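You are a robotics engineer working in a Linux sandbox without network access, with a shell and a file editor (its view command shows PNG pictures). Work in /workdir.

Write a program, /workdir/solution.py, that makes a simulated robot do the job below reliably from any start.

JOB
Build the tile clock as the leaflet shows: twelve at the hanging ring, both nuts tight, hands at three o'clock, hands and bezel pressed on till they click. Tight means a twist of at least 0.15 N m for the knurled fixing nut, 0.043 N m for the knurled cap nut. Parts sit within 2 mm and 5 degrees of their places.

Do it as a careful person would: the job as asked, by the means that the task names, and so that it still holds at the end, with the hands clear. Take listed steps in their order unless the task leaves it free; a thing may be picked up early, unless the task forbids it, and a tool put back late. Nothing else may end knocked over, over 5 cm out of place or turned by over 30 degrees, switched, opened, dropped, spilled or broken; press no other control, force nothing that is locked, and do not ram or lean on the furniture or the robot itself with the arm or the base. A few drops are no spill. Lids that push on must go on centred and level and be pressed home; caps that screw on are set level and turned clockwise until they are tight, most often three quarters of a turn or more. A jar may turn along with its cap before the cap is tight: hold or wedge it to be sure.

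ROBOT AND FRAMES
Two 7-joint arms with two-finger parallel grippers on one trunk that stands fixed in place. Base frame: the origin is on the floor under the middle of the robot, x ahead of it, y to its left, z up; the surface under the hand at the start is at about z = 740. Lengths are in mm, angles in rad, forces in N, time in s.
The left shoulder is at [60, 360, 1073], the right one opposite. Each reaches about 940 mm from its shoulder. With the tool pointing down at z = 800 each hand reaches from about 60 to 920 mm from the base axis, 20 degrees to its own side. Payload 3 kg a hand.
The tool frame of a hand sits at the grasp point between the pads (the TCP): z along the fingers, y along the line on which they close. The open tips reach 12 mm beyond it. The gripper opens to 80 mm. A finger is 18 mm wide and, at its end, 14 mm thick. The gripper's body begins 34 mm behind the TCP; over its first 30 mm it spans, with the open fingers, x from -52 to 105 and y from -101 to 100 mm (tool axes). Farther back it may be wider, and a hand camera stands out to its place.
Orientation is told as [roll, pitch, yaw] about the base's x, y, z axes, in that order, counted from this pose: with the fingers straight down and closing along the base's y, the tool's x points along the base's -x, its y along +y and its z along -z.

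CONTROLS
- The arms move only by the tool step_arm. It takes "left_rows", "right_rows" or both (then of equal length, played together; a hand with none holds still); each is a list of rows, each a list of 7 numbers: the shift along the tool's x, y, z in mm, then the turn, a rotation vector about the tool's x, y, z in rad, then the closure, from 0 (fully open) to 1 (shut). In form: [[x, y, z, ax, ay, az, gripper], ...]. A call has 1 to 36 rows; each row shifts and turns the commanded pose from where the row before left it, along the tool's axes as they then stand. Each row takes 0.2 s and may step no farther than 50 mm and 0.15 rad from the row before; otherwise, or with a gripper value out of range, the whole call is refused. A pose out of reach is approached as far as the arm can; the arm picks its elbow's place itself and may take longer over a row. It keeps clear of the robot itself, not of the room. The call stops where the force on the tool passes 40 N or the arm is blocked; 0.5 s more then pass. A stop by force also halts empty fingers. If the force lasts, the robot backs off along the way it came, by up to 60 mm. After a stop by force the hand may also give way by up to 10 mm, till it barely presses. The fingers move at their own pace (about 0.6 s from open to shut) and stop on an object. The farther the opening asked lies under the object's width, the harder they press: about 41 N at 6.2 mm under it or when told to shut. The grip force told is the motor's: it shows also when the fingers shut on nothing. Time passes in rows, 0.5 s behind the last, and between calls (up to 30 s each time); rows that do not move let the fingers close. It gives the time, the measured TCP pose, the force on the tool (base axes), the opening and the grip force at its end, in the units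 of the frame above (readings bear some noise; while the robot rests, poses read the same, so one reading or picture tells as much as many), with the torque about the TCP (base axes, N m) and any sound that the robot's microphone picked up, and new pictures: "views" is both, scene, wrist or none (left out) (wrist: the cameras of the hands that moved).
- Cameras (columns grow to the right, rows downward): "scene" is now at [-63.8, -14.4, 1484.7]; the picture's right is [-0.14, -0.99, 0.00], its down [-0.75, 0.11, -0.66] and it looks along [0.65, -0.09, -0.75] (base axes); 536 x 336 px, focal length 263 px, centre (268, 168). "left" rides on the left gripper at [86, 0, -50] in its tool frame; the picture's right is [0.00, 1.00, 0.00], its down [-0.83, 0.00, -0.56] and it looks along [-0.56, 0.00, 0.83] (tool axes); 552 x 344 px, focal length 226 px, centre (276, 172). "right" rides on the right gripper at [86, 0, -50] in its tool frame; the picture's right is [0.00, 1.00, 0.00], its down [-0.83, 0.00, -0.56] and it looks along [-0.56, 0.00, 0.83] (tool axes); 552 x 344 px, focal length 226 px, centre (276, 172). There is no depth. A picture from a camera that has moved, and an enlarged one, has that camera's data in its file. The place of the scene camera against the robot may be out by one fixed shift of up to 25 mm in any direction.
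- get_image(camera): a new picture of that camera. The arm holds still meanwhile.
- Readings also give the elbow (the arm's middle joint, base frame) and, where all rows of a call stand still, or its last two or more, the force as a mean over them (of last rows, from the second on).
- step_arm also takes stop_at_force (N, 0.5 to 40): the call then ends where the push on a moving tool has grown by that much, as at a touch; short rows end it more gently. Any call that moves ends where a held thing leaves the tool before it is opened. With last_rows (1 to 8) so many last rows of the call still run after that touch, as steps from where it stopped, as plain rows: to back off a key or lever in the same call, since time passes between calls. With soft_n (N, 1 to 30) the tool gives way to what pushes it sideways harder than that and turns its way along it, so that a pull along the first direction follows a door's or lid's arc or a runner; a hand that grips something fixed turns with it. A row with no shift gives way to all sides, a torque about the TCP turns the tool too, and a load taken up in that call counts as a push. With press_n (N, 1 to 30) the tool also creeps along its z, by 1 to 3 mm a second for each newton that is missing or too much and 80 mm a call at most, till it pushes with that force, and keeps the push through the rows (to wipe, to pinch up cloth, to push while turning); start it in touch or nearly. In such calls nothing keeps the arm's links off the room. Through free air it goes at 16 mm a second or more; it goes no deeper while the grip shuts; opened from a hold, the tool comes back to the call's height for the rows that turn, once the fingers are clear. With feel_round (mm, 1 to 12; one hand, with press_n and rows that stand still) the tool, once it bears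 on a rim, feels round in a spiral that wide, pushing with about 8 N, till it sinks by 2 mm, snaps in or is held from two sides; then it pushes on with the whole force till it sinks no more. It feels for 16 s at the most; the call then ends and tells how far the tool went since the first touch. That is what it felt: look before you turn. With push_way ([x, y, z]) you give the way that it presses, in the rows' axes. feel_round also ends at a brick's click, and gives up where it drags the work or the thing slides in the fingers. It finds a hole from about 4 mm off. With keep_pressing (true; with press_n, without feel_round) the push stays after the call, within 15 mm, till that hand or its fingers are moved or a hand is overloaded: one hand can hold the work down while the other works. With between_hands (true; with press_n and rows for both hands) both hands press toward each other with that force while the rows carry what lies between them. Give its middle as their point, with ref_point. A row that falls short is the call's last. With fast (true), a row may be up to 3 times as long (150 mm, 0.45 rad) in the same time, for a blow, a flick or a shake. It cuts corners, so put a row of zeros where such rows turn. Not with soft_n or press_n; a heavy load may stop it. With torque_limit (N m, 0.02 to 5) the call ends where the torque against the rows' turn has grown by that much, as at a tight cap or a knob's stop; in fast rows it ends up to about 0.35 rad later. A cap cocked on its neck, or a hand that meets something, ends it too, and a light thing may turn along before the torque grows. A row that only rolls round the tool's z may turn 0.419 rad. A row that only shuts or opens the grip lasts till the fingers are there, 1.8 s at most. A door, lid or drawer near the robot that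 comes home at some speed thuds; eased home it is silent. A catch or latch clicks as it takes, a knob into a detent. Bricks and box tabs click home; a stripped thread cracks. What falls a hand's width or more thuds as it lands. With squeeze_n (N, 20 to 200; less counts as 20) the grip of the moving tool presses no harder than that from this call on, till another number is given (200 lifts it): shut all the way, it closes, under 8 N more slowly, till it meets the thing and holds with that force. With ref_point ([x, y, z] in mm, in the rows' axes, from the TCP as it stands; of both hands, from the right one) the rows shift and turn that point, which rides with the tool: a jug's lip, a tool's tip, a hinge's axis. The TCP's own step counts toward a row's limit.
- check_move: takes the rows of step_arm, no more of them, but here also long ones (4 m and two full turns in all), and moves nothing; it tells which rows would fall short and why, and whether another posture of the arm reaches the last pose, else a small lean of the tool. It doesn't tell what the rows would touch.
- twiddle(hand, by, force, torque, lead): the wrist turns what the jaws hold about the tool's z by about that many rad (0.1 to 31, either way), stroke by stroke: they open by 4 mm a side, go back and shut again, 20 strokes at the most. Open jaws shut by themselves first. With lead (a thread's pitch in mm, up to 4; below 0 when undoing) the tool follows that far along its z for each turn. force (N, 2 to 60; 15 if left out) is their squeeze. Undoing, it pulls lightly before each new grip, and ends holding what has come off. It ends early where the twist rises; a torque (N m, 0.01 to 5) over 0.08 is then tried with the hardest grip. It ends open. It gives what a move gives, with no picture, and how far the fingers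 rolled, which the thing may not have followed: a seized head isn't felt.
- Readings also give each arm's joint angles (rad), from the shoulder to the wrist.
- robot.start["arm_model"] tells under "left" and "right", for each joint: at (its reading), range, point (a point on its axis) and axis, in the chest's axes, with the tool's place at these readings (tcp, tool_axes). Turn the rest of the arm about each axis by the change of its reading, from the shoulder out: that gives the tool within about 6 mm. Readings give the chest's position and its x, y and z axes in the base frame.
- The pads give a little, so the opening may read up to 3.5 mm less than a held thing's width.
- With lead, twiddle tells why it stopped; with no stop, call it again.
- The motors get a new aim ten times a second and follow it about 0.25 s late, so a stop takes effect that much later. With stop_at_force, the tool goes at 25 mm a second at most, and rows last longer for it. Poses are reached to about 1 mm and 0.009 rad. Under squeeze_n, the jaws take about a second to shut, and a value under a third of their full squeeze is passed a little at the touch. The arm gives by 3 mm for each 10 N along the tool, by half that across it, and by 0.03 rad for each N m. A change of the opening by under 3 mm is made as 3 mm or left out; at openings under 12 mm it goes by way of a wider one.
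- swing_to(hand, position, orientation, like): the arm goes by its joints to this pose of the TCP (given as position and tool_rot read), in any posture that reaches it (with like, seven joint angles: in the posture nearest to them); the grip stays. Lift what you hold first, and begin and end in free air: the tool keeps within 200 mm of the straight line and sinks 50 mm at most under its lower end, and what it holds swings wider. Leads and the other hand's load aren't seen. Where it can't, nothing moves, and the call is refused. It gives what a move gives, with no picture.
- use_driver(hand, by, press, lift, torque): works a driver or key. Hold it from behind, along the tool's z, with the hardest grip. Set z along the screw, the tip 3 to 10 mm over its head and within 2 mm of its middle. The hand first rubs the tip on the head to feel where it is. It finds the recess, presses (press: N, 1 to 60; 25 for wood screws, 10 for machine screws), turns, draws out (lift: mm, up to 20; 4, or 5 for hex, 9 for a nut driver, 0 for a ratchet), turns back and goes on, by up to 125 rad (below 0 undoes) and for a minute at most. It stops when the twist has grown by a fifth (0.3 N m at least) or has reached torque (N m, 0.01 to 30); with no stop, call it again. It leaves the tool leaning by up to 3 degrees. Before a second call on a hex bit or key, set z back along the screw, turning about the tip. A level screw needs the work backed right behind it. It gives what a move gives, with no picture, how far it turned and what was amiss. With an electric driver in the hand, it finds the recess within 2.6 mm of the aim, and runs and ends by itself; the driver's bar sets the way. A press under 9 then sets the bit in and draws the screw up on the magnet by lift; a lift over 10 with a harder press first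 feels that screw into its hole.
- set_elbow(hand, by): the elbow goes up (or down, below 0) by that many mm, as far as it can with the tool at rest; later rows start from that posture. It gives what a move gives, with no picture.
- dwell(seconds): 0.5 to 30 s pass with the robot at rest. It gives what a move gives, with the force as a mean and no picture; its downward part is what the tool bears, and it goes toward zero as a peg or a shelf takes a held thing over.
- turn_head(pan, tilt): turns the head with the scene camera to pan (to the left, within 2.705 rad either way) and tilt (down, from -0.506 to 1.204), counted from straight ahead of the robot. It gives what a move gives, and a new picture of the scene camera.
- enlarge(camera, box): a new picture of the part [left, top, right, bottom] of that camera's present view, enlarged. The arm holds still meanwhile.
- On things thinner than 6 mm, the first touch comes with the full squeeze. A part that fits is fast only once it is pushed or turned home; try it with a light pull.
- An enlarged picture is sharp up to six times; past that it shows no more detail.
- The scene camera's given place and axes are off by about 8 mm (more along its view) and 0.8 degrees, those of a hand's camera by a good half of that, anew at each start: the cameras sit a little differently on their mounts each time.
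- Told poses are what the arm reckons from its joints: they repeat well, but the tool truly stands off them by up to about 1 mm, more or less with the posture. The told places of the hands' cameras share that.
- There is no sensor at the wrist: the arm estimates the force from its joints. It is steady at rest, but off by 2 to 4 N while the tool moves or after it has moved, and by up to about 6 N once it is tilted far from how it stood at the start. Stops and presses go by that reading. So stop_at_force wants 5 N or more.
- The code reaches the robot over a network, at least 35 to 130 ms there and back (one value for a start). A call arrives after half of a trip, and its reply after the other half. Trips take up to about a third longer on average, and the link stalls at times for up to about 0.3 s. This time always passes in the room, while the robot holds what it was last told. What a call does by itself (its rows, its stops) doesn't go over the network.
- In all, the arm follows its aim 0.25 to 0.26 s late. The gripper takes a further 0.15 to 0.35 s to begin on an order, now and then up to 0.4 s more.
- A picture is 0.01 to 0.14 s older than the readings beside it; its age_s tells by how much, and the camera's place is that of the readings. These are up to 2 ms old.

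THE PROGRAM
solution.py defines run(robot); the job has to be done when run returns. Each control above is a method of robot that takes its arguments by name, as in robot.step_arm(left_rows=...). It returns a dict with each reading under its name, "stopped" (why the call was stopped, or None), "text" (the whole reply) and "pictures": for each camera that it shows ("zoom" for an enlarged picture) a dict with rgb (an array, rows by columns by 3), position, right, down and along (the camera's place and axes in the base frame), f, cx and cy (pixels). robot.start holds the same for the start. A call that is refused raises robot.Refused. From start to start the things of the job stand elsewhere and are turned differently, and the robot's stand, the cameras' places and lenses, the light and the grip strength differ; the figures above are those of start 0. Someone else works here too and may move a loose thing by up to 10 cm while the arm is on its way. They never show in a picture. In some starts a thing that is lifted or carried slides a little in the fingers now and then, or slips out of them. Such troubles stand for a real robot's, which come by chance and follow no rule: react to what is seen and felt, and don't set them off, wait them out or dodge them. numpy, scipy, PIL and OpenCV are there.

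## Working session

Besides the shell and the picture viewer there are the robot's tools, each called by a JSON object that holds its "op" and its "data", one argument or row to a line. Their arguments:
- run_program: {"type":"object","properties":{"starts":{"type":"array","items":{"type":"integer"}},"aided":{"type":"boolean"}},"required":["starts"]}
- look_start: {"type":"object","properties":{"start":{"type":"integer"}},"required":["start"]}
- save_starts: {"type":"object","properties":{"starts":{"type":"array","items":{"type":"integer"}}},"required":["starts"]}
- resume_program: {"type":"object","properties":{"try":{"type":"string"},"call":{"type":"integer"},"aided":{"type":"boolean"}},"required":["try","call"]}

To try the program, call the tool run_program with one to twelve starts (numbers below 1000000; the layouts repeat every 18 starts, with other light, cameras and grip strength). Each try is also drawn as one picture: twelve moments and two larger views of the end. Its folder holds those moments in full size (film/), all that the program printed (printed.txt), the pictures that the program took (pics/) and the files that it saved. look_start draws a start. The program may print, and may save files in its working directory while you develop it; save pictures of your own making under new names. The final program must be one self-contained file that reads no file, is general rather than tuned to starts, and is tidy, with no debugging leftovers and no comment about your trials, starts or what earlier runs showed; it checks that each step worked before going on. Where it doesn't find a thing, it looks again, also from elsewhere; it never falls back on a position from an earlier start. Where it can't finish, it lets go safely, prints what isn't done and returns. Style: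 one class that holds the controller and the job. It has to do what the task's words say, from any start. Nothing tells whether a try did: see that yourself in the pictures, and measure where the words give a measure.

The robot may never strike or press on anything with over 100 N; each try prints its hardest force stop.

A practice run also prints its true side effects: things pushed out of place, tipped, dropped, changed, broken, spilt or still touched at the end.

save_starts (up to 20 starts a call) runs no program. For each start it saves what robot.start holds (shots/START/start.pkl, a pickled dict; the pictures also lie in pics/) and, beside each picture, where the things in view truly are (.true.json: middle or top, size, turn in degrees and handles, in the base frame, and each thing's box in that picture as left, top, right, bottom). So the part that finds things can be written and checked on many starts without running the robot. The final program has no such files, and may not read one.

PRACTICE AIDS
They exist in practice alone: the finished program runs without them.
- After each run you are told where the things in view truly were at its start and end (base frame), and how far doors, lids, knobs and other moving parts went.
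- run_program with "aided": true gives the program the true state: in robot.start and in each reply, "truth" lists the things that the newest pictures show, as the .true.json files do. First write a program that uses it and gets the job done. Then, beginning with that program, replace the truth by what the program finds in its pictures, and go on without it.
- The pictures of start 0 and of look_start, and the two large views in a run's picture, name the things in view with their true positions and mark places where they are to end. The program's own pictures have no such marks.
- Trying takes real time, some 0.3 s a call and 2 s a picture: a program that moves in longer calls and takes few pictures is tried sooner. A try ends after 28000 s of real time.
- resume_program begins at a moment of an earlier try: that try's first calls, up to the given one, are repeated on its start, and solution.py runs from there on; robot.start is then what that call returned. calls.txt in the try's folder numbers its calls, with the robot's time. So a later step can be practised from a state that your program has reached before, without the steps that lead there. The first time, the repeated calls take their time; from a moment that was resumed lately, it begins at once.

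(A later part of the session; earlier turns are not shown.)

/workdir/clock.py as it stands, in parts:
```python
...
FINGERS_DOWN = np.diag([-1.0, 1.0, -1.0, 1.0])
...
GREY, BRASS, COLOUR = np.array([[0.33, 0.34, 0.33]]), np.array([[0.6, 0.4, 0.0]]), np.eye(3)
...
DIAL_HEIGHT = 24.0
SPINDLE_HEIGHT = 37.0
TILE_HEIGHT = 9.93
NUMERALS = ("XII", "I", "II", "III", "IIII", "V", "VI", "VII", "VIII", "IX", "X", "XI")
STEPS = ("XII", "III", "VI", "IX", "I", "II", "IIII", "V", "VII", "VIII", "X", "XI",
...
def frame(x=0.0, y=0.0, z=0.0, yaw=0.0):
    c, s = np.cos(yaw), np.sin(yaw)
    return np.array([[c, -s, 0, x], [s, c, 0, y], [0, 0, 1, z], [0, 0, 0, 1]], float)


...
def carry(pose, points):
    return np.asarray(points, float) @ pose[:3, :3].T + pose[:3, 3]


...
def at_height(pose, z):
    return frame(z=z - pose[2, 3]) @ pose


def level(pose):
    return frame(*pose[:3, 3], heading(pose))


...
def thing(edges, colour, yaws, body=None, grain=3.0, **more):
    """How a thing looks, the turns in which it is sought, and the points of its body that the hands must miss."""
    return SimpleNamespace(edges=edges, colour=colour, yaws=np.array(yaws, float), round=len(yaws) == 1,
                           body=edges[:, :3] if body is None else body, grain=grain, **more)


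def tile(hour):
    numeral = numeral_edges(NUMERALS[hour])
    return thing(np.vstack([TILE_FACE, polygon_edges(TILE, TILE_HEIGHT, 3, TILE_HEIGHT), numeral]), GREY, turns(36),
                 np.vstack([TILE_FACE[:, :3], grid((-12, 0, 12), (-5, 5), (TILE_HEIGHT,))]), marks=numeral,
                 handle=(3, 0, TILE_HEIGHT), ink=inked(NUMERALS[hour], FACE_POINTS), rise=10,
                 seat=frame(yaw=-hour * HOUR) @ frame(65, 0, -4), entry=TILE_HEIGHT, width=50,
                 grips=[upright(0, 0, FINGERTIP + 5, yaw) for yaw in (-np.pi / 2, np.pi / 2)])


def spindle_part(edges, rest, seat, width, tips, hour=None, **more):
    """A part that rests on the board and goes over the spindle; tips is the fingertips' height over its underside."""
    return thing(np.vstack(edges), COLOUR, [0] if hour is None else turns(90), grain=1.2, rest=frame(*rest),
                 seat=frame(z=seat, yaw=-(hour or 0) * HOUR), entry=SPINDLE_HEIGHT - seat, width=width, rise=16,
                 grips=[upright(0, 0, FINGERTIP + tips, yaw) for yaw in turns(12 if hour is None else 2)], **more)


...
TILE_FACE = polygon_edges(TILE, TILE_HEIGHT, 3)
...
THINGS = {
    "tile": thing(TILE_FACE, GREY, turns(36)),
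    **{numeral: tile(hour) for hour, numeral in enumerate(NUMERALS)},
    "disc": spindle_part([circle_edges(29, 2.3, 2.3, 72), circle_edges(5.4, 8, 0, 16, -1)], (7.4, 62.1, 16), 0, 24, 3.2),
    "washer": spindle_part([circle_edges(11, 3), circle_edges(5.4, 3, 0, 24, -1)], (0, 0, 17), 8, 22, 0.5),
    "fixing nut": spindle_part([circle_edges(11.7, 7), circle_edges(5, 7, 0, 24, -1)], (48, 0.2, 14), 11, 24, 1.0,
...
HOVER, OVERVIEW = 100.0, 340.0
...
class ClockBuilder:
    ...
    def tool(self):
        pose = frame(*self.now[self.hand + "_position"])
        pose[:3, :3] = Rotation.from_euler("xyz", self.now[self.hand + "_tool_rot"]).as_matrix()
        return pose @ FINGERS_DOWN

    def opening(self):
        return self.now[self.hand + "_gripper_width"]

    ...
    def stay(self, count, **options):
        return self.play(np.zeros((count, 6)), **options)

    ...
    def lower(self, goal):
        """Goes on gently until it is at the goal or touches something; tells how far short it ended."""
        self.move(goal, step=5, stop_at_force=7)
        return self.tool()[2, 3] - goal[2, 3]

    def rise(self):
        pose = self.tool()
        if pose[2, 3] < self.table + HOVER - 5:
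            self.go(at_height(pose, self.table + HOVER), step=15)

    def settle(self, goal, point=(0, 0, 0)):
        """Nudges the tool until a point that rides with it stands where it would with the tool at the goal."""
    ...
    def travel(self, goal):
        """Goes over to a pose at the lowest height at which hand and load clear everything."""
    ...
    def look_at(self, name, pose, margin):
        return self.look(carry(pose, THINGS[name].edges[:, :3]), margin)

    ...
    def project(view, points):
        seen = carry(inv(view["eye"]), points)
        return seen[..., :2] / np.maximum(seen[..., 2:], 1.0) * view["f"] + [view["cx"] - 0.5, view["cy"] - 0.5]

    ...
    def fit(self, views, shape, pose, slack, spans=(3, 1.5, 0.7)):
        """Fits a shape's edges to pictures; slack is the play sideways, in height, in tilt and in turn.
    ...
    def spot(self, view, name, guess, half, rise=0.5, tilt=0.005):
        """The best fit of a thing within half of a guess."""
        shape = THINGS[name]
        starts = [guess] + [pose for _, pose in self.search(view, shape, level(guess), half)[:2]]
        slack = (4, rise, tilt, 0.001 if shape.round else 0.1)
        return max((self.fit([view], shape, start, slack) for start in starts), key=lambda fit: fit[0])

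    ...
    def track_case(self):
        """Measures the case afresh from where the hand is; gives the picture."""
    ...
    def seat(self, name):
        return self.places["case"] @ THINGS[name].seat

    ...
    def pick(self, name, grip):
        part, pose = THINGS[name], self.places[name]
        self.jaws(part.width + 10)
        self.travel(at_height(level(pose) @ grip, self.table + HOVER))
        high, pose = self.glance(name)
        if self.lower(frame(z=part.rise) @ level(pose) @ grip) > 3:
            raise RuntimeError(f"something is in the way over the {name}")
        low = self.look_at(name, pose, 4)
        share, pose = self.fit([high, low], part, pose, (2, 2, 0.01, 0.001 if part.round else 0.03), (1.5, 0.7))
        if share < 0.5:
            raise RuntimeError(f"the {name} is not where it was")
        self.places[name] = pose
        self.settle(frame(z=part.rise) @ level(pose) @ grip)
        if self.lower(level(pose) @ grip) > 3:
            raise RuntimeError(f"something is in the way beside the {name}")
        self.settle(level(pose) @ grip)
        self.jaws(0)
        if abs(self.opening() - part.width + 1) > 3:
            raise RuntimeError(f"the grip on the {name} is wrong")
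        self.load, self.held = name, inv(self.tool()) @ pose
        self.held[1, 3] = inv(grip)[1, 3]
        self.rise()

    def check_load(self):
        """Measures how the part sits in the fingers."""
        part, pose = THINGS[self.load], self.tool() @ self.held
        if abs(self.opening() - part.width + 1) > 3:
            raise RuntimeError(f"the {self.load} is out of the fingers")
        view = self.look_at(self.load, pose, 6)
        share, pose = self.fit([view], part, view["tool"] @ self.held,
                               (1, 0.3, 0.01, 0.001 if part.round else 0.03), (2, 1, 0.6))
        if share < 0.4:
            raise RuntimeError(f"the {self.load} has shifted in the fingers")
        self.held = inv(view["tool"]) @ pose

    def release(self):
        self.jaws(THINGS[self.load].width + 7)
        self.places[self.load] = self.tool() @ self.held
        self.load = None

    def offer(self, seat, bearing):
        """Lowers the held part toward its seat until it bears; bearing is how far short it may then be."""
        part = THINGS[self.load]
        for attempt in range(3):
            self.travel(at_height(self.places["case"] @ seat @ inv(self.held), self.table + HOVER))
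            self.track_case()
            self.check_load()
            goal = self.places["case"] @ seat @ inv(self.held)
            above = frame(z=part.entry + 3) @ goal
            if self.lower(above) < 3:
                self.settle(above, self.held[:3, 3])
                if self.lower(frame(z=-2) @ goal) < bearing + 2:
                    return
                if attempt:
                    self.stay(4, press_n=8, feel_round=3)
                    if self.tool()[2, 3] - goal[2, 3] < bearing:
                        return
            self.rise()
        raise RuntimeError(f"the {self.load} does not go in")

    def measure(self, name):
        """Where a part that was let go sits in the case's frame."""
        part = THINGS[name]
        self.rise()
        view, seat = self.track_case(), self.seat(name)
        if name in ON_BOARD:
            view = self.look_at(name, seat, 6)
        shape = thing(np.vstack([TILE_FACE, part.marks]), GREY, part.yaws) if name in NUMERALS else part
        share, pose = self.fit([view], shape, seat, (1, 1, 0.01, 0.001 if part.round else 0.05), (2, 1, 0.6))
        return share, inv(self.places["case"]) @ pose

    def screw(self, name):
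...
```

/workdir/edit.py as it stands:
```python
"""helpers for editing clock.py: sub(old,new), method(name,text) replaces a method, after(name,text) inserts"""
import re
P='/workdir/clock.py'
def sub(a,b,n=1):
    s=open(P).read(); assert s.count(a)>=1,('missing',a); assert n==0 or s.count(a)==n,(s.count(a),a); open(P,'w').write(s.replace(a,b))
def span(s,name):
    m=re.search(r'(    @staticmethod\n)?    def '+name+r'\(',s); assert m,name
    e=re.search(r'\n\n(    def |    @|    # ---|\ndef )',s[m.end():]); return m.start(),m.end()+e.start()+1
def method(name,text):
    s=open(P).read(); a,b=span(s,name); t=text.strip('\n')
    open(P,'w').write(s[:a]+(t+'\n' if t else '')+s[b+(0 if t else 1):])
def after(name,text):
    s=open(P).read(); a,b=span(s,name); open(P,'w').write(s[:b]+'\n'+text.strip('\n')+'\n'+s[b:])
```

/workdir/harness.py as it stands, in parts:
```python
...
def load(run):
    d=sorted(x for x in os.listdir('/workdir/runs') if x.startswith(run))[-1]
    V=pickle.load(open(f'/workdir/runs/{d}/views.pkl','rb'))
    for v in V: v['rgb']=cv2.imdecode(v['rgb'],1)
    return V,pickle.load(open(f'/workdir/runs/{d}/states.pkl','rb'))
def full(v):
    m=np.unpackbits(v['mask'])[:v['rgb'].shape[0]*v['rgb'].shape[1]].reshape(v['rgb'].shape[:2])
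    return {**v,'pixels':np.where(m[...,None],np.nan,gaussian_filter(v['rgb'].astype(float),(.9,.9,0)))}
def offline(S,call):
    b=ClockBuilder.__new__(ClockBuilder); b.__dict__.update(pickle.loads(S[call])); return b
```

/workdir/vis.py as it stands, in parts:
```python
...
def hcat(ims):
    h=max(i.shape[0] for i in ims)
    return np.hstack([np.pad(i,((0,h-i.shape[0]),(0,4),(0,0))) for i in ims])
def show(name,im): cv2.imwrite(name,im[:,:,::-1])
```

```bash
cd /workdir; d=$(ls -d runs/* | tail -1); sed -n '/install III/,$p' $d/log.txt | cut -c1-170 | head -100; tail -20 $d/log.txt | cut -c1-200
```

```text
 #91 t110 r71 L install III
  plan inf left (0.0 0.0 17.0|-90.0|0.0 0.0)
  #91 t110 r71 L bring III
   #91 t110 r71 L slide_goal III <function ClockBuilder.bring.<locals>.<lambda> at 0x7f8f4be3fce0> 160
    -> (726.9 -29.7 739.5|-25.9|-0.1 -0.2)
   #91 t110 r72 L slide III (726.9 -29.7 739.5|-25.9|-0.1 -0.2)
    travel (381.4 329.0 951.0|-0.1|-0.1 0.2) err [ 1.4 -1.   1. ]
    travel (776.5 -30.8 838.9|-3.3|-0.3 -8.6) err [-0.18  0.53 -0.33]
    #94 t120 r77 R glance III
      fit [v49] III 0.90 (766.6 -30.4 740.2|-26.1|-0.1 -0.3) d (-0.0 -0.8 0.7|-0.2|0.0 -0.1)
      fit [v49] III 0.90 (766.6 -30.4 740.3|-26.0|0.0 -0.1) d (-0.0 2.2 0.7|-0.1|0.0 -0.1)
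     read v49 -> III
    lower (776.4 -32.2 759.4|-3.6|0.0 -8.6) -> 4.55
    #100 t130 r83 R glance III
      fit [v50] III 0.99 (727.4 -29.6 740.9|-26.2|-0.1 -0.4) d (0.4 0.3 0.7|-0.0|0.0 -0.1)
      fit [v50] III 0.99 (727.4 -29.6 741.0|-26.1|0.0 -0.1) d (0.3 0.3 0.8|0.1|0.0 -0.1)
     read v50 -> III
  plan 1.73 right (0.0 0.0 17.0|90.0|0.0 0.0)
  #101 t130 r83 R pick III (0.0 0.0 17.0|90.0|0.0 0.0)
   travel (727.4 -29.0 838.9|64.1|-0.1 0.3) err [-0.02  0.61 -0.33]
   #103 t134 r86 R glance III
     fit [v51] III 1.00 (727.6 -30.0 741.1|-26.2|0.0 -0.3) d (0.3 -0.3 0.3|-0.0|0.1 0.0)
     fit [v51] III 1.00 (727.5 -29.9 741.1|-26.0|0.1 -0.0) d (0.2 -0.2 0.3|0.1|0.1 -0.0)
    read v51 -> III
   lower (727.6 -30.0 768.1|63.8|0.0 0.0) -> 0.55
   fit [v51 v52] III 0.94 (727.7 -29.6 740.4|-26.1|0.2 -0.3) d (-0.1 0.4 -0.8|0.0|0.1 0.1)
   settle (727.8 -29.7 767.3|63.7|-0.1 0.0) err [ 0.11 -0.11 -0.07]
   lower (727.7 -29.6 757.4|63.9|0.0 0.0) -> -0.17
   settle (727.8 -29.5 756.9|63.7|0.0 0.0) err [ 0.11  0.09 -0.47]
   held (-0.2 0.0 -17.0|-89.9|0.2 -0.3) w 48.70 40.50
  #112 t145 r93 R offer (0.0 -65.0 -4.0|-90.0|0.0 0.0) 1.50
   travel (551.1 -138.6 839.6|-7.2|0.6 0.3) err [0.89 0.77 0.37]
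   #113 t148 r95 R track_case
    fit [v53] shape 0.88 (558.2 -74.6 763.8|-7.2|0.0 -0.0) d (0.4 0.2 0.5|-0.3|0.0 -0.0)
   #114 t148 r96 R check_load
    fit [v54] III 0.80 (551.6 -138.6 822.9|-97.3|-0.0 0.3) d (0.1 0.8 0.3|-0.3|0.1 -0.0)
    held (0.6 -0.1 -16.7|-90.2|0.3 -0.3) w 48.70 40.40
   lower (549.6 -139.0 789.4|-7.0|0.3 0.3) -> -0.07
   settle (549.2 -138.6 789.0|-6.6|0.0 0.3) err [-0.39  0.43 -0.37]
    #121 step_arm {'stop_at_force': 7} (549.9 -138.8 778.9|-7.2|0.1 0.3) F [-0.1, 0.7, 2.3] w 48.70 | row 3 (right hand): the force on the tool changed by as much as was 
   lower (549.6 -139.0 774.4|-7.0|0.3 0.3) -> 4.46
   travel (549.6 -139.1 839.2|-7.2|0.6 0.3) err [ 0.01 -0.07 -0.03]
   #123 t158 r104 R track_case
    fit [v55] shape 0.93 (558.2 -74.6 764.0|-7.2|0.0 -0.0) d (0.0 0.0 0.7|0.0|0.0 -0.0)
   #124 t158 r104 R check_load
    fit [v56] III 0.80 (549.9 -139.1 822.7|-97.4|-0.1 0.2) d (0.0 -0.2 0.1|-0.1|-0.1 -0.0)
    held (0.4 -0.1 -16.5|-90.3|0.2 -0.3) w 48.70 41.30
   lower (549.8 -139.1 789.4|-6.9|0.4 0.2) -> -0.74
   settle (549.4 -139.3 789.7|-6.7|0.6 0.3) err [-0.42 -0.24  0.26]
    #129 step_arm {'stop_at_force': 7} (550.3 -139.1 776.7|-6.8|0.0 -0.2) F [-0.4, 1.3, 2.1] w 48.70 | row 4 (right hand): the force on the tool changed by as much as was
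   lower (549.8 -139.1 774.5|-6.9|0.4 0.2) -> 2.19
  #129 t164 r109 R release
  #130 t166 r110 R measure III
   #131 t167 r111 R track_case
    fit [v57] shape 0.82 (558.3 -74.7 764.2|-7.2|0.0 -0.0) d (0.1 -0.1 0.9|-0.1|0.0 -0.0)
   fit [v57] shape 1.00 (549.8 -139.2 761.4|-96.7|0.7 0.0) d (0.0 -0.4 1.2|0.5|0.7 0.0)
   -> [1.00 (-0.4 -65.0 -2.8|-89.5|0.7 0.0)]
 #132 t167 r112 R install VI
  plan 1.03 left (0.0 0.0 17.0|90.0|0.0 0.0)
  travel (381.1 -420.8 949.0|0.1|0.3 0.4) err [ 1.1 -0.8 -1. ]
  #133 t170 r113 L pick VI (0.0 0.0 17.0|90.0|0.0 0.0)
   travel (681.7 111.0 838.8|-40.8|-0.2 0.1) err [-0.08  0.07 -0.43]
   #135 t174 r114 L glance VI
     fit [v58] VI 1.00 (681.6 110.8 740.1|-131.2|0.3 -0.1) d (0.2 -0.1 0.4|-0.1|0.1 -0.0)
     fit [v58] VI 1.00 (681.6 110.9 740.2|-131.2|0.1 -0.0) d (0.2 -0.1 0.4|-0.1|0.1 -0.0)
    read v58 -> VI
   lower (681.6 110.8 767.1|-41.2|0.0 0.0) -> 0.45
   fit [v58 v59] VI 0.97 (681.7 110.9 740.1|-131.1|0.1 0.0) d (-0.1 0.0 -0.1|0.0|-0.2 0.1)
   settle (682.0 111.1 767.6|-41.3|0.1 -0.3) err [0.31 0.18 0.51]
   lower (681.7 110.9 757.1|-41.1|0.0 0.0) -> -0.99
   settle (682.2 111.0 757.0|-41.3|0.3 0.2) err [ 0.51  0.08 -0.09]
   held (0.4 0.0 -17.0|-89.8|0.3 -0.2) w 48.70 40.80
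  #144 t185 r122 L offer (-65.0 -0.0 -4.0|-180.0|0.0 0.0) 1.50
   travel (494.6 -66.7 839.9|-97.1|0.3 0.1) err [ 0.81 -0.43  0.67]
   #145 t187 r124 L track_case
    fit [v60] shape 0.98 (558.7 -74.2 763.4|-7.0|0.0 0.0) d (0.3 0.6 0.1|0.3|0.0 0.0)
   #146 t187 r124 L check_load
    fit [v61] VI 0.90 (494.7 -67.1 822.8|173.0|-0.2 -0.1) d (-0.0 0.0 -0.1|-0.2|-0.4 -0.2)
    held (0.4 0.0 -17.1|-90.0|-0.1 -0.4) w 48.70 40.90
   lower (494.0 -65.8 789.4|-97.0|0.4 -0.1) -> -0.51
   settle (494.0 -66.1 788.9|-97.0|0.4 0.1) err [-0.05 -0.28 -0.51]
    #149 step_arm {'stop_at_force': 7} (493.3 -65.9 780.4|-97.0|0.3 0.1) F [0.2, 1.0, -0.5] w 48.70 | row 3 (left hand): the force on the tool changed by as much as was a
   lower (494.0 -65.8 774.5|-97.0|0.4 -0.1) -> 5.92
   travel (494.4 -65.6 838.6|-97.0|0.3 -0.4) err [ 0.35  0.22 -0.63]
   #151 t194 r130 L track_case
    fit [v62] shape 0.99 (558.4 -74.3 763.3|-7.0|0.0 0.0) d (-0.2 -0.1 0.1|0.0|0.0 0.0)
   #152 t194 r130 L check_load
    fit [v63] VI 0.46 (495.3 -63.8 820.9|171.5|0.1 0.3) d (-0.5 -2.4 -0.5|-1.5|-0.2 0.3)
    held (-2.0 0.5 -17.7|-91.5|-0.2 -0.1) w 48.70 41.10
   lower (493.2 -68.2 789.9|-95.4|0.1 -0.2) -> 0.56
   settle (493.0 -67.8 790.4|-95.5|0.2 -0.3) err [-0.16  0.45  0.46]
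    #157 step_arm {'stop_at_force': 7} (493.3 -68.4 784.1|-95.5|0.2 -0.4) F [0.6, -0.3, -1.3] w 48.70 | row 3 (left hand): the force on the tool changed by as much as was
   lower (493.2 -68.2 775.0|-95.4|0.1 -0.2) -> 9.09
   #158 step_arm {'press_n': 8, 'feel_round': 3} (491.7 -65.4 779.9|-97.1|0.0 -0.4) F [0.5, 1.3, -0.1] w 48.70 | row 4 (left hand): it sank and bears again, or is held fr
   travel (492.2 -68.5 839.4|-95.6|0.1 -0.0) err [-0.96 -0.25  0.17]
   #160 t212 r148 L track_case
    fit [v64] shape 0.98 (555.8 -73.7 763.2|-7.0|0.0 0.0) d (-2.7 0.3 0.0|-0.0|0.0 0.0)
   #161 t212 r148 L check_load
    fit [v65] VI 0.68 (492.8 -66.6 821.4|173.3|-1.2 -0.3) d (0.2 0.1 -0.4|0.3|-0.8 -0.3)
    held (-1.9 0.3 -18.1|-91.2|-1.1 -0.4) w 48.70 41.30
                                ~~~~~~~^^
  File "/workdir/harness.py", line 54, in g
    try: r=f(self,*a,**k)
           ~^^^^^^^^^^^^^
  File "/workdir/clock.py", line 927, in build
    self.install(name)
    ~~~~~~~~~~~~^^^^^^
  File "/workdir/harness.py", line 54, in g
    try: r=f(self,*a,**k)
           ~^^^^^^^^^^^^^
  File "/workdir/clock.py", line 909, in install
    self.offer(seat, 1.5)
    ~~~~~~~~~~^^^^^^^^^^^
  File "/workdir/harness.py", line 54, in g
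    try: r=f(self,*a,**k)
           ~^^^^^^^^^^^^^
  File "/workdir/clock.py", line 843, in offer
    raise RuntimeError(f"the {self.load} does not go in")
RuntimeError: the VI does not go in
END calls 167 views 66 real 163 fitted 2
```

```bash
cd /workdir; cat > tmp/ov.py <<'E'
import sys; sys.path.insert(0,'/workdir')
from harness import *
from vis import hcat,show
def draw(b,v,shape,pose,sc=2,col=(0,255,0),im=None):
    if im is None: im=cv2.resize(v['rgb'],None,fx=sc,fy=sc,interpolation=cv2.INTER_CUBIC)
    e=shape.edges.copy(); eye=carry(inv(pose),v['eye'][:3,3]); e[:,2]-=e[:,9]*(np.sum((eye-e[:,:3])*e[:,3:6],1)>0)
    for u in (b.project(v,carry(pose,e[:,:3]))+.5)*sc-.5: cv2.circle(im,tuple(np.rint(u).astype(int).tolist()),1,col,-1)
    return im
E
python3 - <<'E'
import sys; sys.path.insert(0,'/workdir/tmp')
from ov import *
V,S=load('021')
ims=[]
for k in (61,63,65):
    v=V[k]; b=offline(S,v['call']); ims.append(draw(b,v,THINGS['VI'],v['tool']@b.held,1.3))
ims.append(cv2.resize(V[64]['rgb'],None,fx=1.3,fy=1.3))
show('tmp/a.png',np.vstack([hcat(ims[:2]),hcat(ims[2:])]))
E
sed -n '/#161/,$p' runs/021_start0/log.txt | head -12 | cut -c1-200
```

```text
   #161 t212 r148 L check_load
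    fit [v65] VI 0.68 (492.8 -66.6 821.4|173.3|-1.2 -0.3) d (0.2 0.1 -0.4|0.3|-0.8 -0.3)
    held (-1.9 0.3 -18.1|-91.2|-1.1 -0.4) w 48.70 41.30
   lower (490.7 -67.3 790.2|-95.8|0.4 -1.1) -> 0.06
   settle (490.2 -67.4 790.6|-95.6|0.6 -1.0) err [-0.46 -0.06  0.36]
    #165 step_arm {'stop_at_force': 7} (490.4 -68.2 783.5|-95.8|0.3 -1.2) F [0.1, 0.4, -0.3] w 48.70 | row 4 (left hand): the force on the tool changed by as much as was asked; the commanded pose now 
   lower (490.7 -67.3 775.3|-95.8|0.4 -1.1) -> 8.19
   #166 step_arm {'press_n': 8, 'feel_round': 3} (491.8 -65.4 780.0|-97.1|-0.3 -0.3) F [0.1, -0.2, -2.1] w 48.70 | row 4 (left hand): it sank and bears again, or is held from two sides; the commanded 
   !! offer the VI does not go in
Traceback (most recent call last):
  File "/workdir/harness.py", line 74, in main
    try: job(b)
```

View /workdir/tmp/a.png

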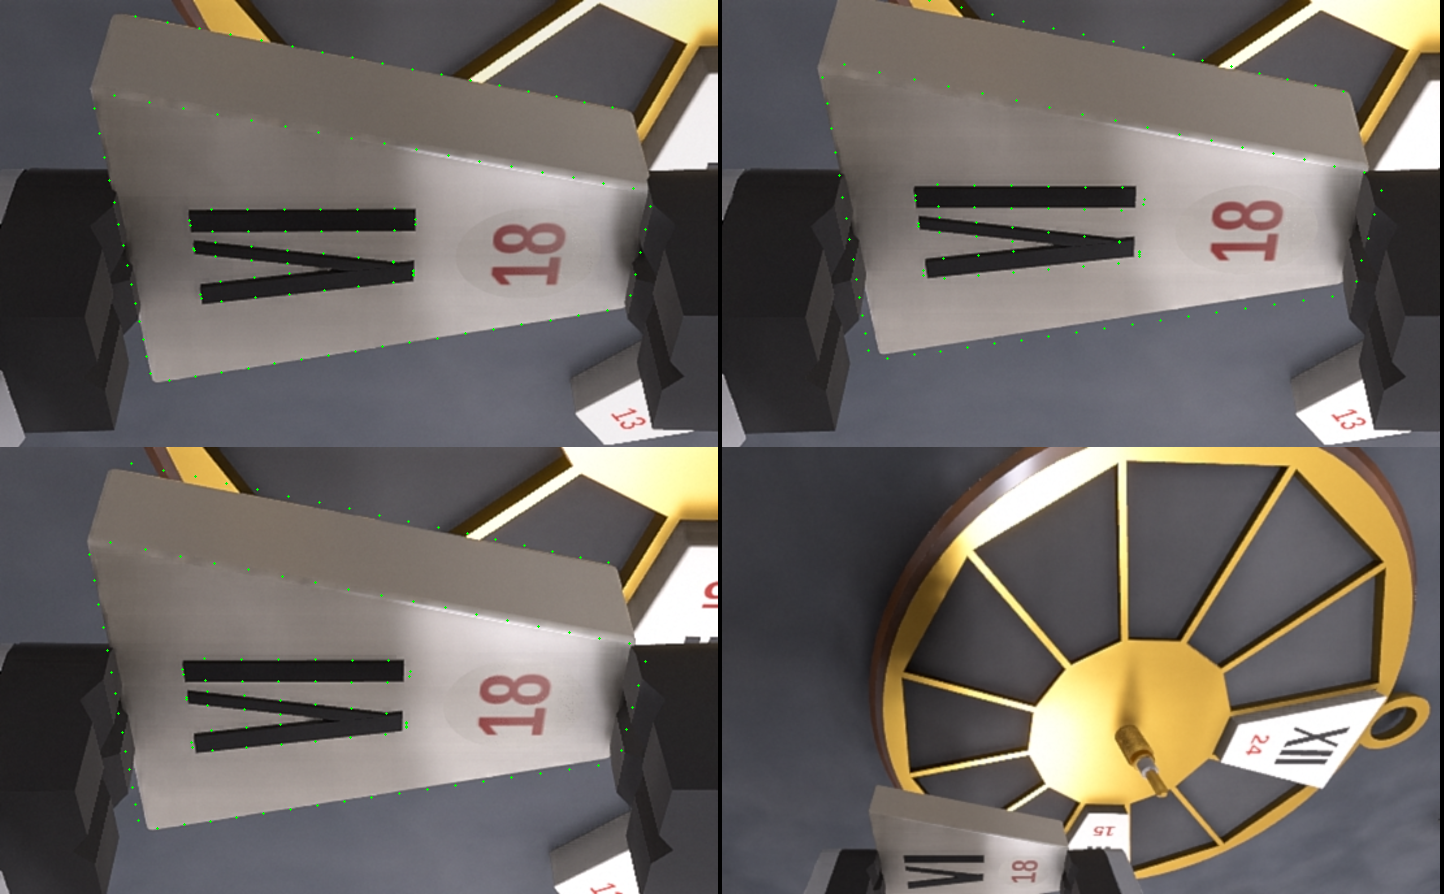

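```bash
cd /workdir
python3 - <<'E'
import sys; sys.path.insert(0,'/workdir')
from edit import *
sub("entry=TILE_HEIGHT, width=50","entry=4, width=50")
sub("entry=SPINDLE_HEIGHT - seat,","entry=(THREAD_HEIGHT if seat < THREAD_HEIGHT else SPINDLE_HEIGHT) - seat,\n                ")
sub("SPINDLE_HEIGHT = 37.0\n","SPINDLE_HEIGHT = 37.0\nTHREAD_HEIGHT = 20.0\n")
after('lower','''
    def sink(self, depth):
        """Goes straight down by as much, past light touches, until the load bears."""
        goal = frame(z=-depth) @ self.tool()
        for _ in range(3):
            before = self.tool()[2, 3]
            if self.lower(at_height(self.tool(), goal[2, 3])) < 2.5 or before - self.tool()[2, 3] < 0.6:
                return
''')
method('check_load','''
    def check_load(self):
        """Measures how the part sits in the fingers now; if it has slid, then most likely downward."""
        part = THINGS[self.load]
        if abs(self.opening() - part.width + 1) > 3:
            raise RuntimeError(f"the {self.load} is out of the fingers")
        view = self.look_at(self.load, frame(z=-2) @ self.tool() @ self.held, 8)
        pose, turn = view["tool"] @ self.held, 0.001 if part.round else 0.02
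        fits = [self.fit([view], part, frame(z=-drop) @ pose, (0.4, 3, 0.01, turn), (2, 1, 0.6)) for drop in (0, 3, 6)]
        if max(share for share, _ in fits) < 0.7:
            fits.append(self.spot(view, self.load, pose, 10, rise=3, tilt=0.1))
        share, pose = max(fits, key=lambda fit: fit[0])
        if share < 0.4:
            raise RuntimeError(f"the {self.load} has shifted in the fingers")
        self.held = inv(view["tool"]) @ pose
''')
method('offer','''
    def offer(self, seat, bearing):
        """Lowers the held part toward a seat in the case until it bears, no more than bearing above the seat."""
        part = THINGS[self.load]

        def gap():
            return (self.tool() @ self.held)[2, 3] - (self.places["case"] @ seat)[2, 3]

        for attempt in range(4):
            self.travel(at_height(self.places["case"] @ seat @ inv(self.held), self.table + HOVER))
            self.track_case()
            self.check_load()
            above = self.places["case"] @ frame(z=part.entry + 1.5) @ seat @ inv(self.held)
            if self.lower(above) < 6:
                self.settle(above, self.held[:3, 3])
                self.sink(gap() + 2)
            if gap() > bearing:
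                self.check_load()
            if attempt and bearing < gap() < part.entry + 3:
                self.stay(4, press_n=8, feel_round=3)
            if gap() < bearing:
                return
            self.rise()
        raise RuntimeError(f"the {self.load} does not go in")
''')
sub('''        self.settle(frame(z=part.rise) @ level(pose) @ grip)
''','')
method('measure','''
    def measure(self, name):
        """Where a part that was let go sits in the case's frame."""
        part = THINGS[name]
        self.rise()
        self.track_case()
        view = self.look_at(name, self.seat(name), 6)
        shape = thing(np.vstack([TILE_FACE, part.marks]), GREY, part.yaws) if name in NUMERALS else part
        share, pose = self.fit([view], shape, self.seat(name), (1, 1, 0.01, 0.001 if part.round else 0.05), (2, 1, 0.6))
        return share, inv(self.places["case"]) @ pose
''')
E
python3 - <<'E'
import sys; sys.path.insert(0,'/workdir/tmp')
from ov import *
V,S=load('021')
for k in (61,63,65):
    v=full(V[k]); b=offline(S,V[61]['call']-1); part=THINGS['VI']; pose=v['tool']@b.held
    for drop in (0,3,6):
        sh,p=b.fit([v],part,frame(z=-drop)@pose,(0.4,3,.01,.02),(2,1,.6)); print(k,drop,round(sh,2),p6(FINGERS_DOWN@inv(v['tool'])@p))
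E
```

```text
61 0 0.9 (0.5 0.0 -17.2|-90.0|-0.0 -0.4)
61 3 0.1 (0.3 -0.5 -19.8|-89.3|0.3 -0.2)
61 6 0.1 (0.3 0.3 -23.2|-89.1|0.3 -0.5)
63 0 0.93 (0.6 -0.0 -20.1|-90.1|-0.8 -0.3)
63 3 0.93 (0.6 -0.0 -20.1|-90.1|-0.8 -0.3)
63 6 0.1 (0.1 -0.9 -23.3|-89.4|0.3 -0.0)
65 0 0.05 (0.4 0.1 -16.2|-89.9|0.2 -0.2)
65 3 0.92 (0.6 0.0 -20.0|-90.1|-0.4 -0.3)
65 6 0.12 (0.2 -0.6 -22.5|-90.0|0.4 -0.1)
```

{"op": "run_program", "data": {
  "starts": [0]
}}

```text
start 0: the program ran to its end; ended at 130 s after 104 calls; force stops 0; side effects: none; picture: runs/022_start0/film.png
truly, at the start (base frame, mm): round walnut clock case middle [574.0, -77.0, 770.0], turned -97.0 degrees; hour one tile middle [549.0, -252.0, 745.0], turned -66.0 degrees; hour two tile middle [512.0, -338.0, 745.0], turned -39.0 degrees; hour three tile middle [767.0, -30.0, 745.0], turned -116.0 degrees; hour four tile middle [649.0, -255.0, 745.0], turned -110.0 degrees; hour five tile middle [716.0, -389.0, 745.0], turned -154.0 degrees; hour six tile middle [682.0, 110.0, 745.0], turned 139.0 degrees; hour seven tile middle [775.0, -158.0, 745.0], turned -83.0 degrees; hour eight tile middle [815.0, 240.0, 745.0], turned -103.0 degrees; hour nine tile middle [611.0, -352.0, 745.0], turned -71.0 degrees; hour ten tile middle [567.0, 131.0, 745.0], turned -56.0 degrees; hour eleven tile middle [456.0, 100.0, 745.0], turned 19.0 degrees; hour twelve tile middle [645.0, 237.0, 745.0], turned 84.0 degrees; blue centre disc middle [522.0, 375.0, 760.0], turned -86.0 degrees; thick steel washer middle [519.0, 313.0, 758.0], turned -86.0 degrees; knurled fixing nut middle [567.0, 316.0, 757.0], turned -86.0 degrees
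truly, at the end (base frame, mm): round walnut clock case middle [574.0, -77.0, 770.0], turned -97.0 degrees; hour one tile middle [549.0, -252.0, 745.0], turned -66.0 degrees; hour two tile middle [512.0, -338.0, 745.0], turned -39.0 degrees; hour three tile middle [755.0, -30.0, 745.0], turned -116.0 degrees; hour four tile middle [649.0, -255.0, 745.0], turned -110.0 degrees; hour five tile middle [716.0, -389.0, 745.0], turned -154.0 degrees; hour six tile middle [682.0, 110.0, 745.0], turned 139.0 degrees; hour seven tile middle [775.0, -158.0, 745.0], turned -83.0 degrees; hour eight tile middle [815.0, 240.0, 745.0], turned -103.0 degrees; hour nine tile middle [611.0, -352.0, 745.0], turned -71.0 degrees; hour ten tile middle [567.0, 131.0, 745.0], turned -56.0 degrees; hour eleven tile middle [456.0, 100.0, 745.0], turned 19.0 degrees; hour twelve tile middle [623.0, -84.0, 765.0], turned -97.0 degrees; blue centre disc middle [522.0, 375.0, 760.0], turned -86.0 degrees; thick steel washer middle [519.0, 313.0, 758.0], turned -86.0 degrees; knurled fixing nut middle [567.0, 316.0, 757.0], turned -86.0 degrees
fitted 1 calls 104 real 97
```

```bash
cd /workdir; cat > tmp/lg.sh <<'E'
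# brief log: lg.sh [run prefix] 
d=$(ls -d /workdir/runs/${1}* | tail -1)
grep -E 'install|held|step_arm|twiddle|->.*\[[0-9]|!!|Error|END|slide |bring|recover|seek|set_down' $d/log.txt | grep -v 'recognise' | sed -e 's/the force on the tool changed by as much as was asked.*| heard/touch | heard/' -e 's/| heard None *$//' -e "s/step_arm {'stop_at_force': 7}/stop/" -e 's/row [0-9]* (\(left\|right\) hand): //' | cut -c1-${2:-150}
E
bash tmp/lg.sh
```

```text
 #67 t73 r56 R install XII
   held (0.3 0.0 -16.9|90.1|0.1 0.2) w 48.70 41.00
    held (0.7 0.0 -17.0|90.7|0.4 0.2) w 48.70 40.80
     #88 stop (623.2 -81.6 779.2|-97.6|0.3 -0.1) F [0.0, 0.7, -1.4] w 48.70 | touch 
     #89 stop (623.4 -81.5 777.3|-97.6|-0.2 -0.6) F [1.5, -0.7, 0.2] w 48.70 | touch 
     #90 stop (623.4 -81.7 777.1|-97.5|-0.0 -0.5) F [1.2, -0.2, 0.2] w 48.70 | touch 
   -> [0.94 (65.7 -0.6 -4.2|-0.1|0.0 0.1)]
 #94 t110 r85 L install III
  #94 t110 r85 L bring III
   #94 t110 r85 L slide_goal III <function ClockBuilder.bring.<locals>.<lambda> at 0x7f2d1e43bba0> 160
   #94 t110 r85 L slide III (728.4 -29.3 739.4|-25.7|-0.1 -0.3)
     #99 stop (777.5 -32.5 763.8|-3.5|-0.3 -8.6) F [-0.5, 0.7, 1.4] w 0.00 | touch 
     !! glance the III is not where it was
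    self.install(name)
  File "/workdir/clock.py", line 910, in install
    self.bring(name)
  File "/workdir/clock.py", line 777, in bring
    raise RuntimeError(f"the {name} is not where it was")
RuntimeError: the III is not where it was
END calls 104 views 52 real 97 fitted 1
```

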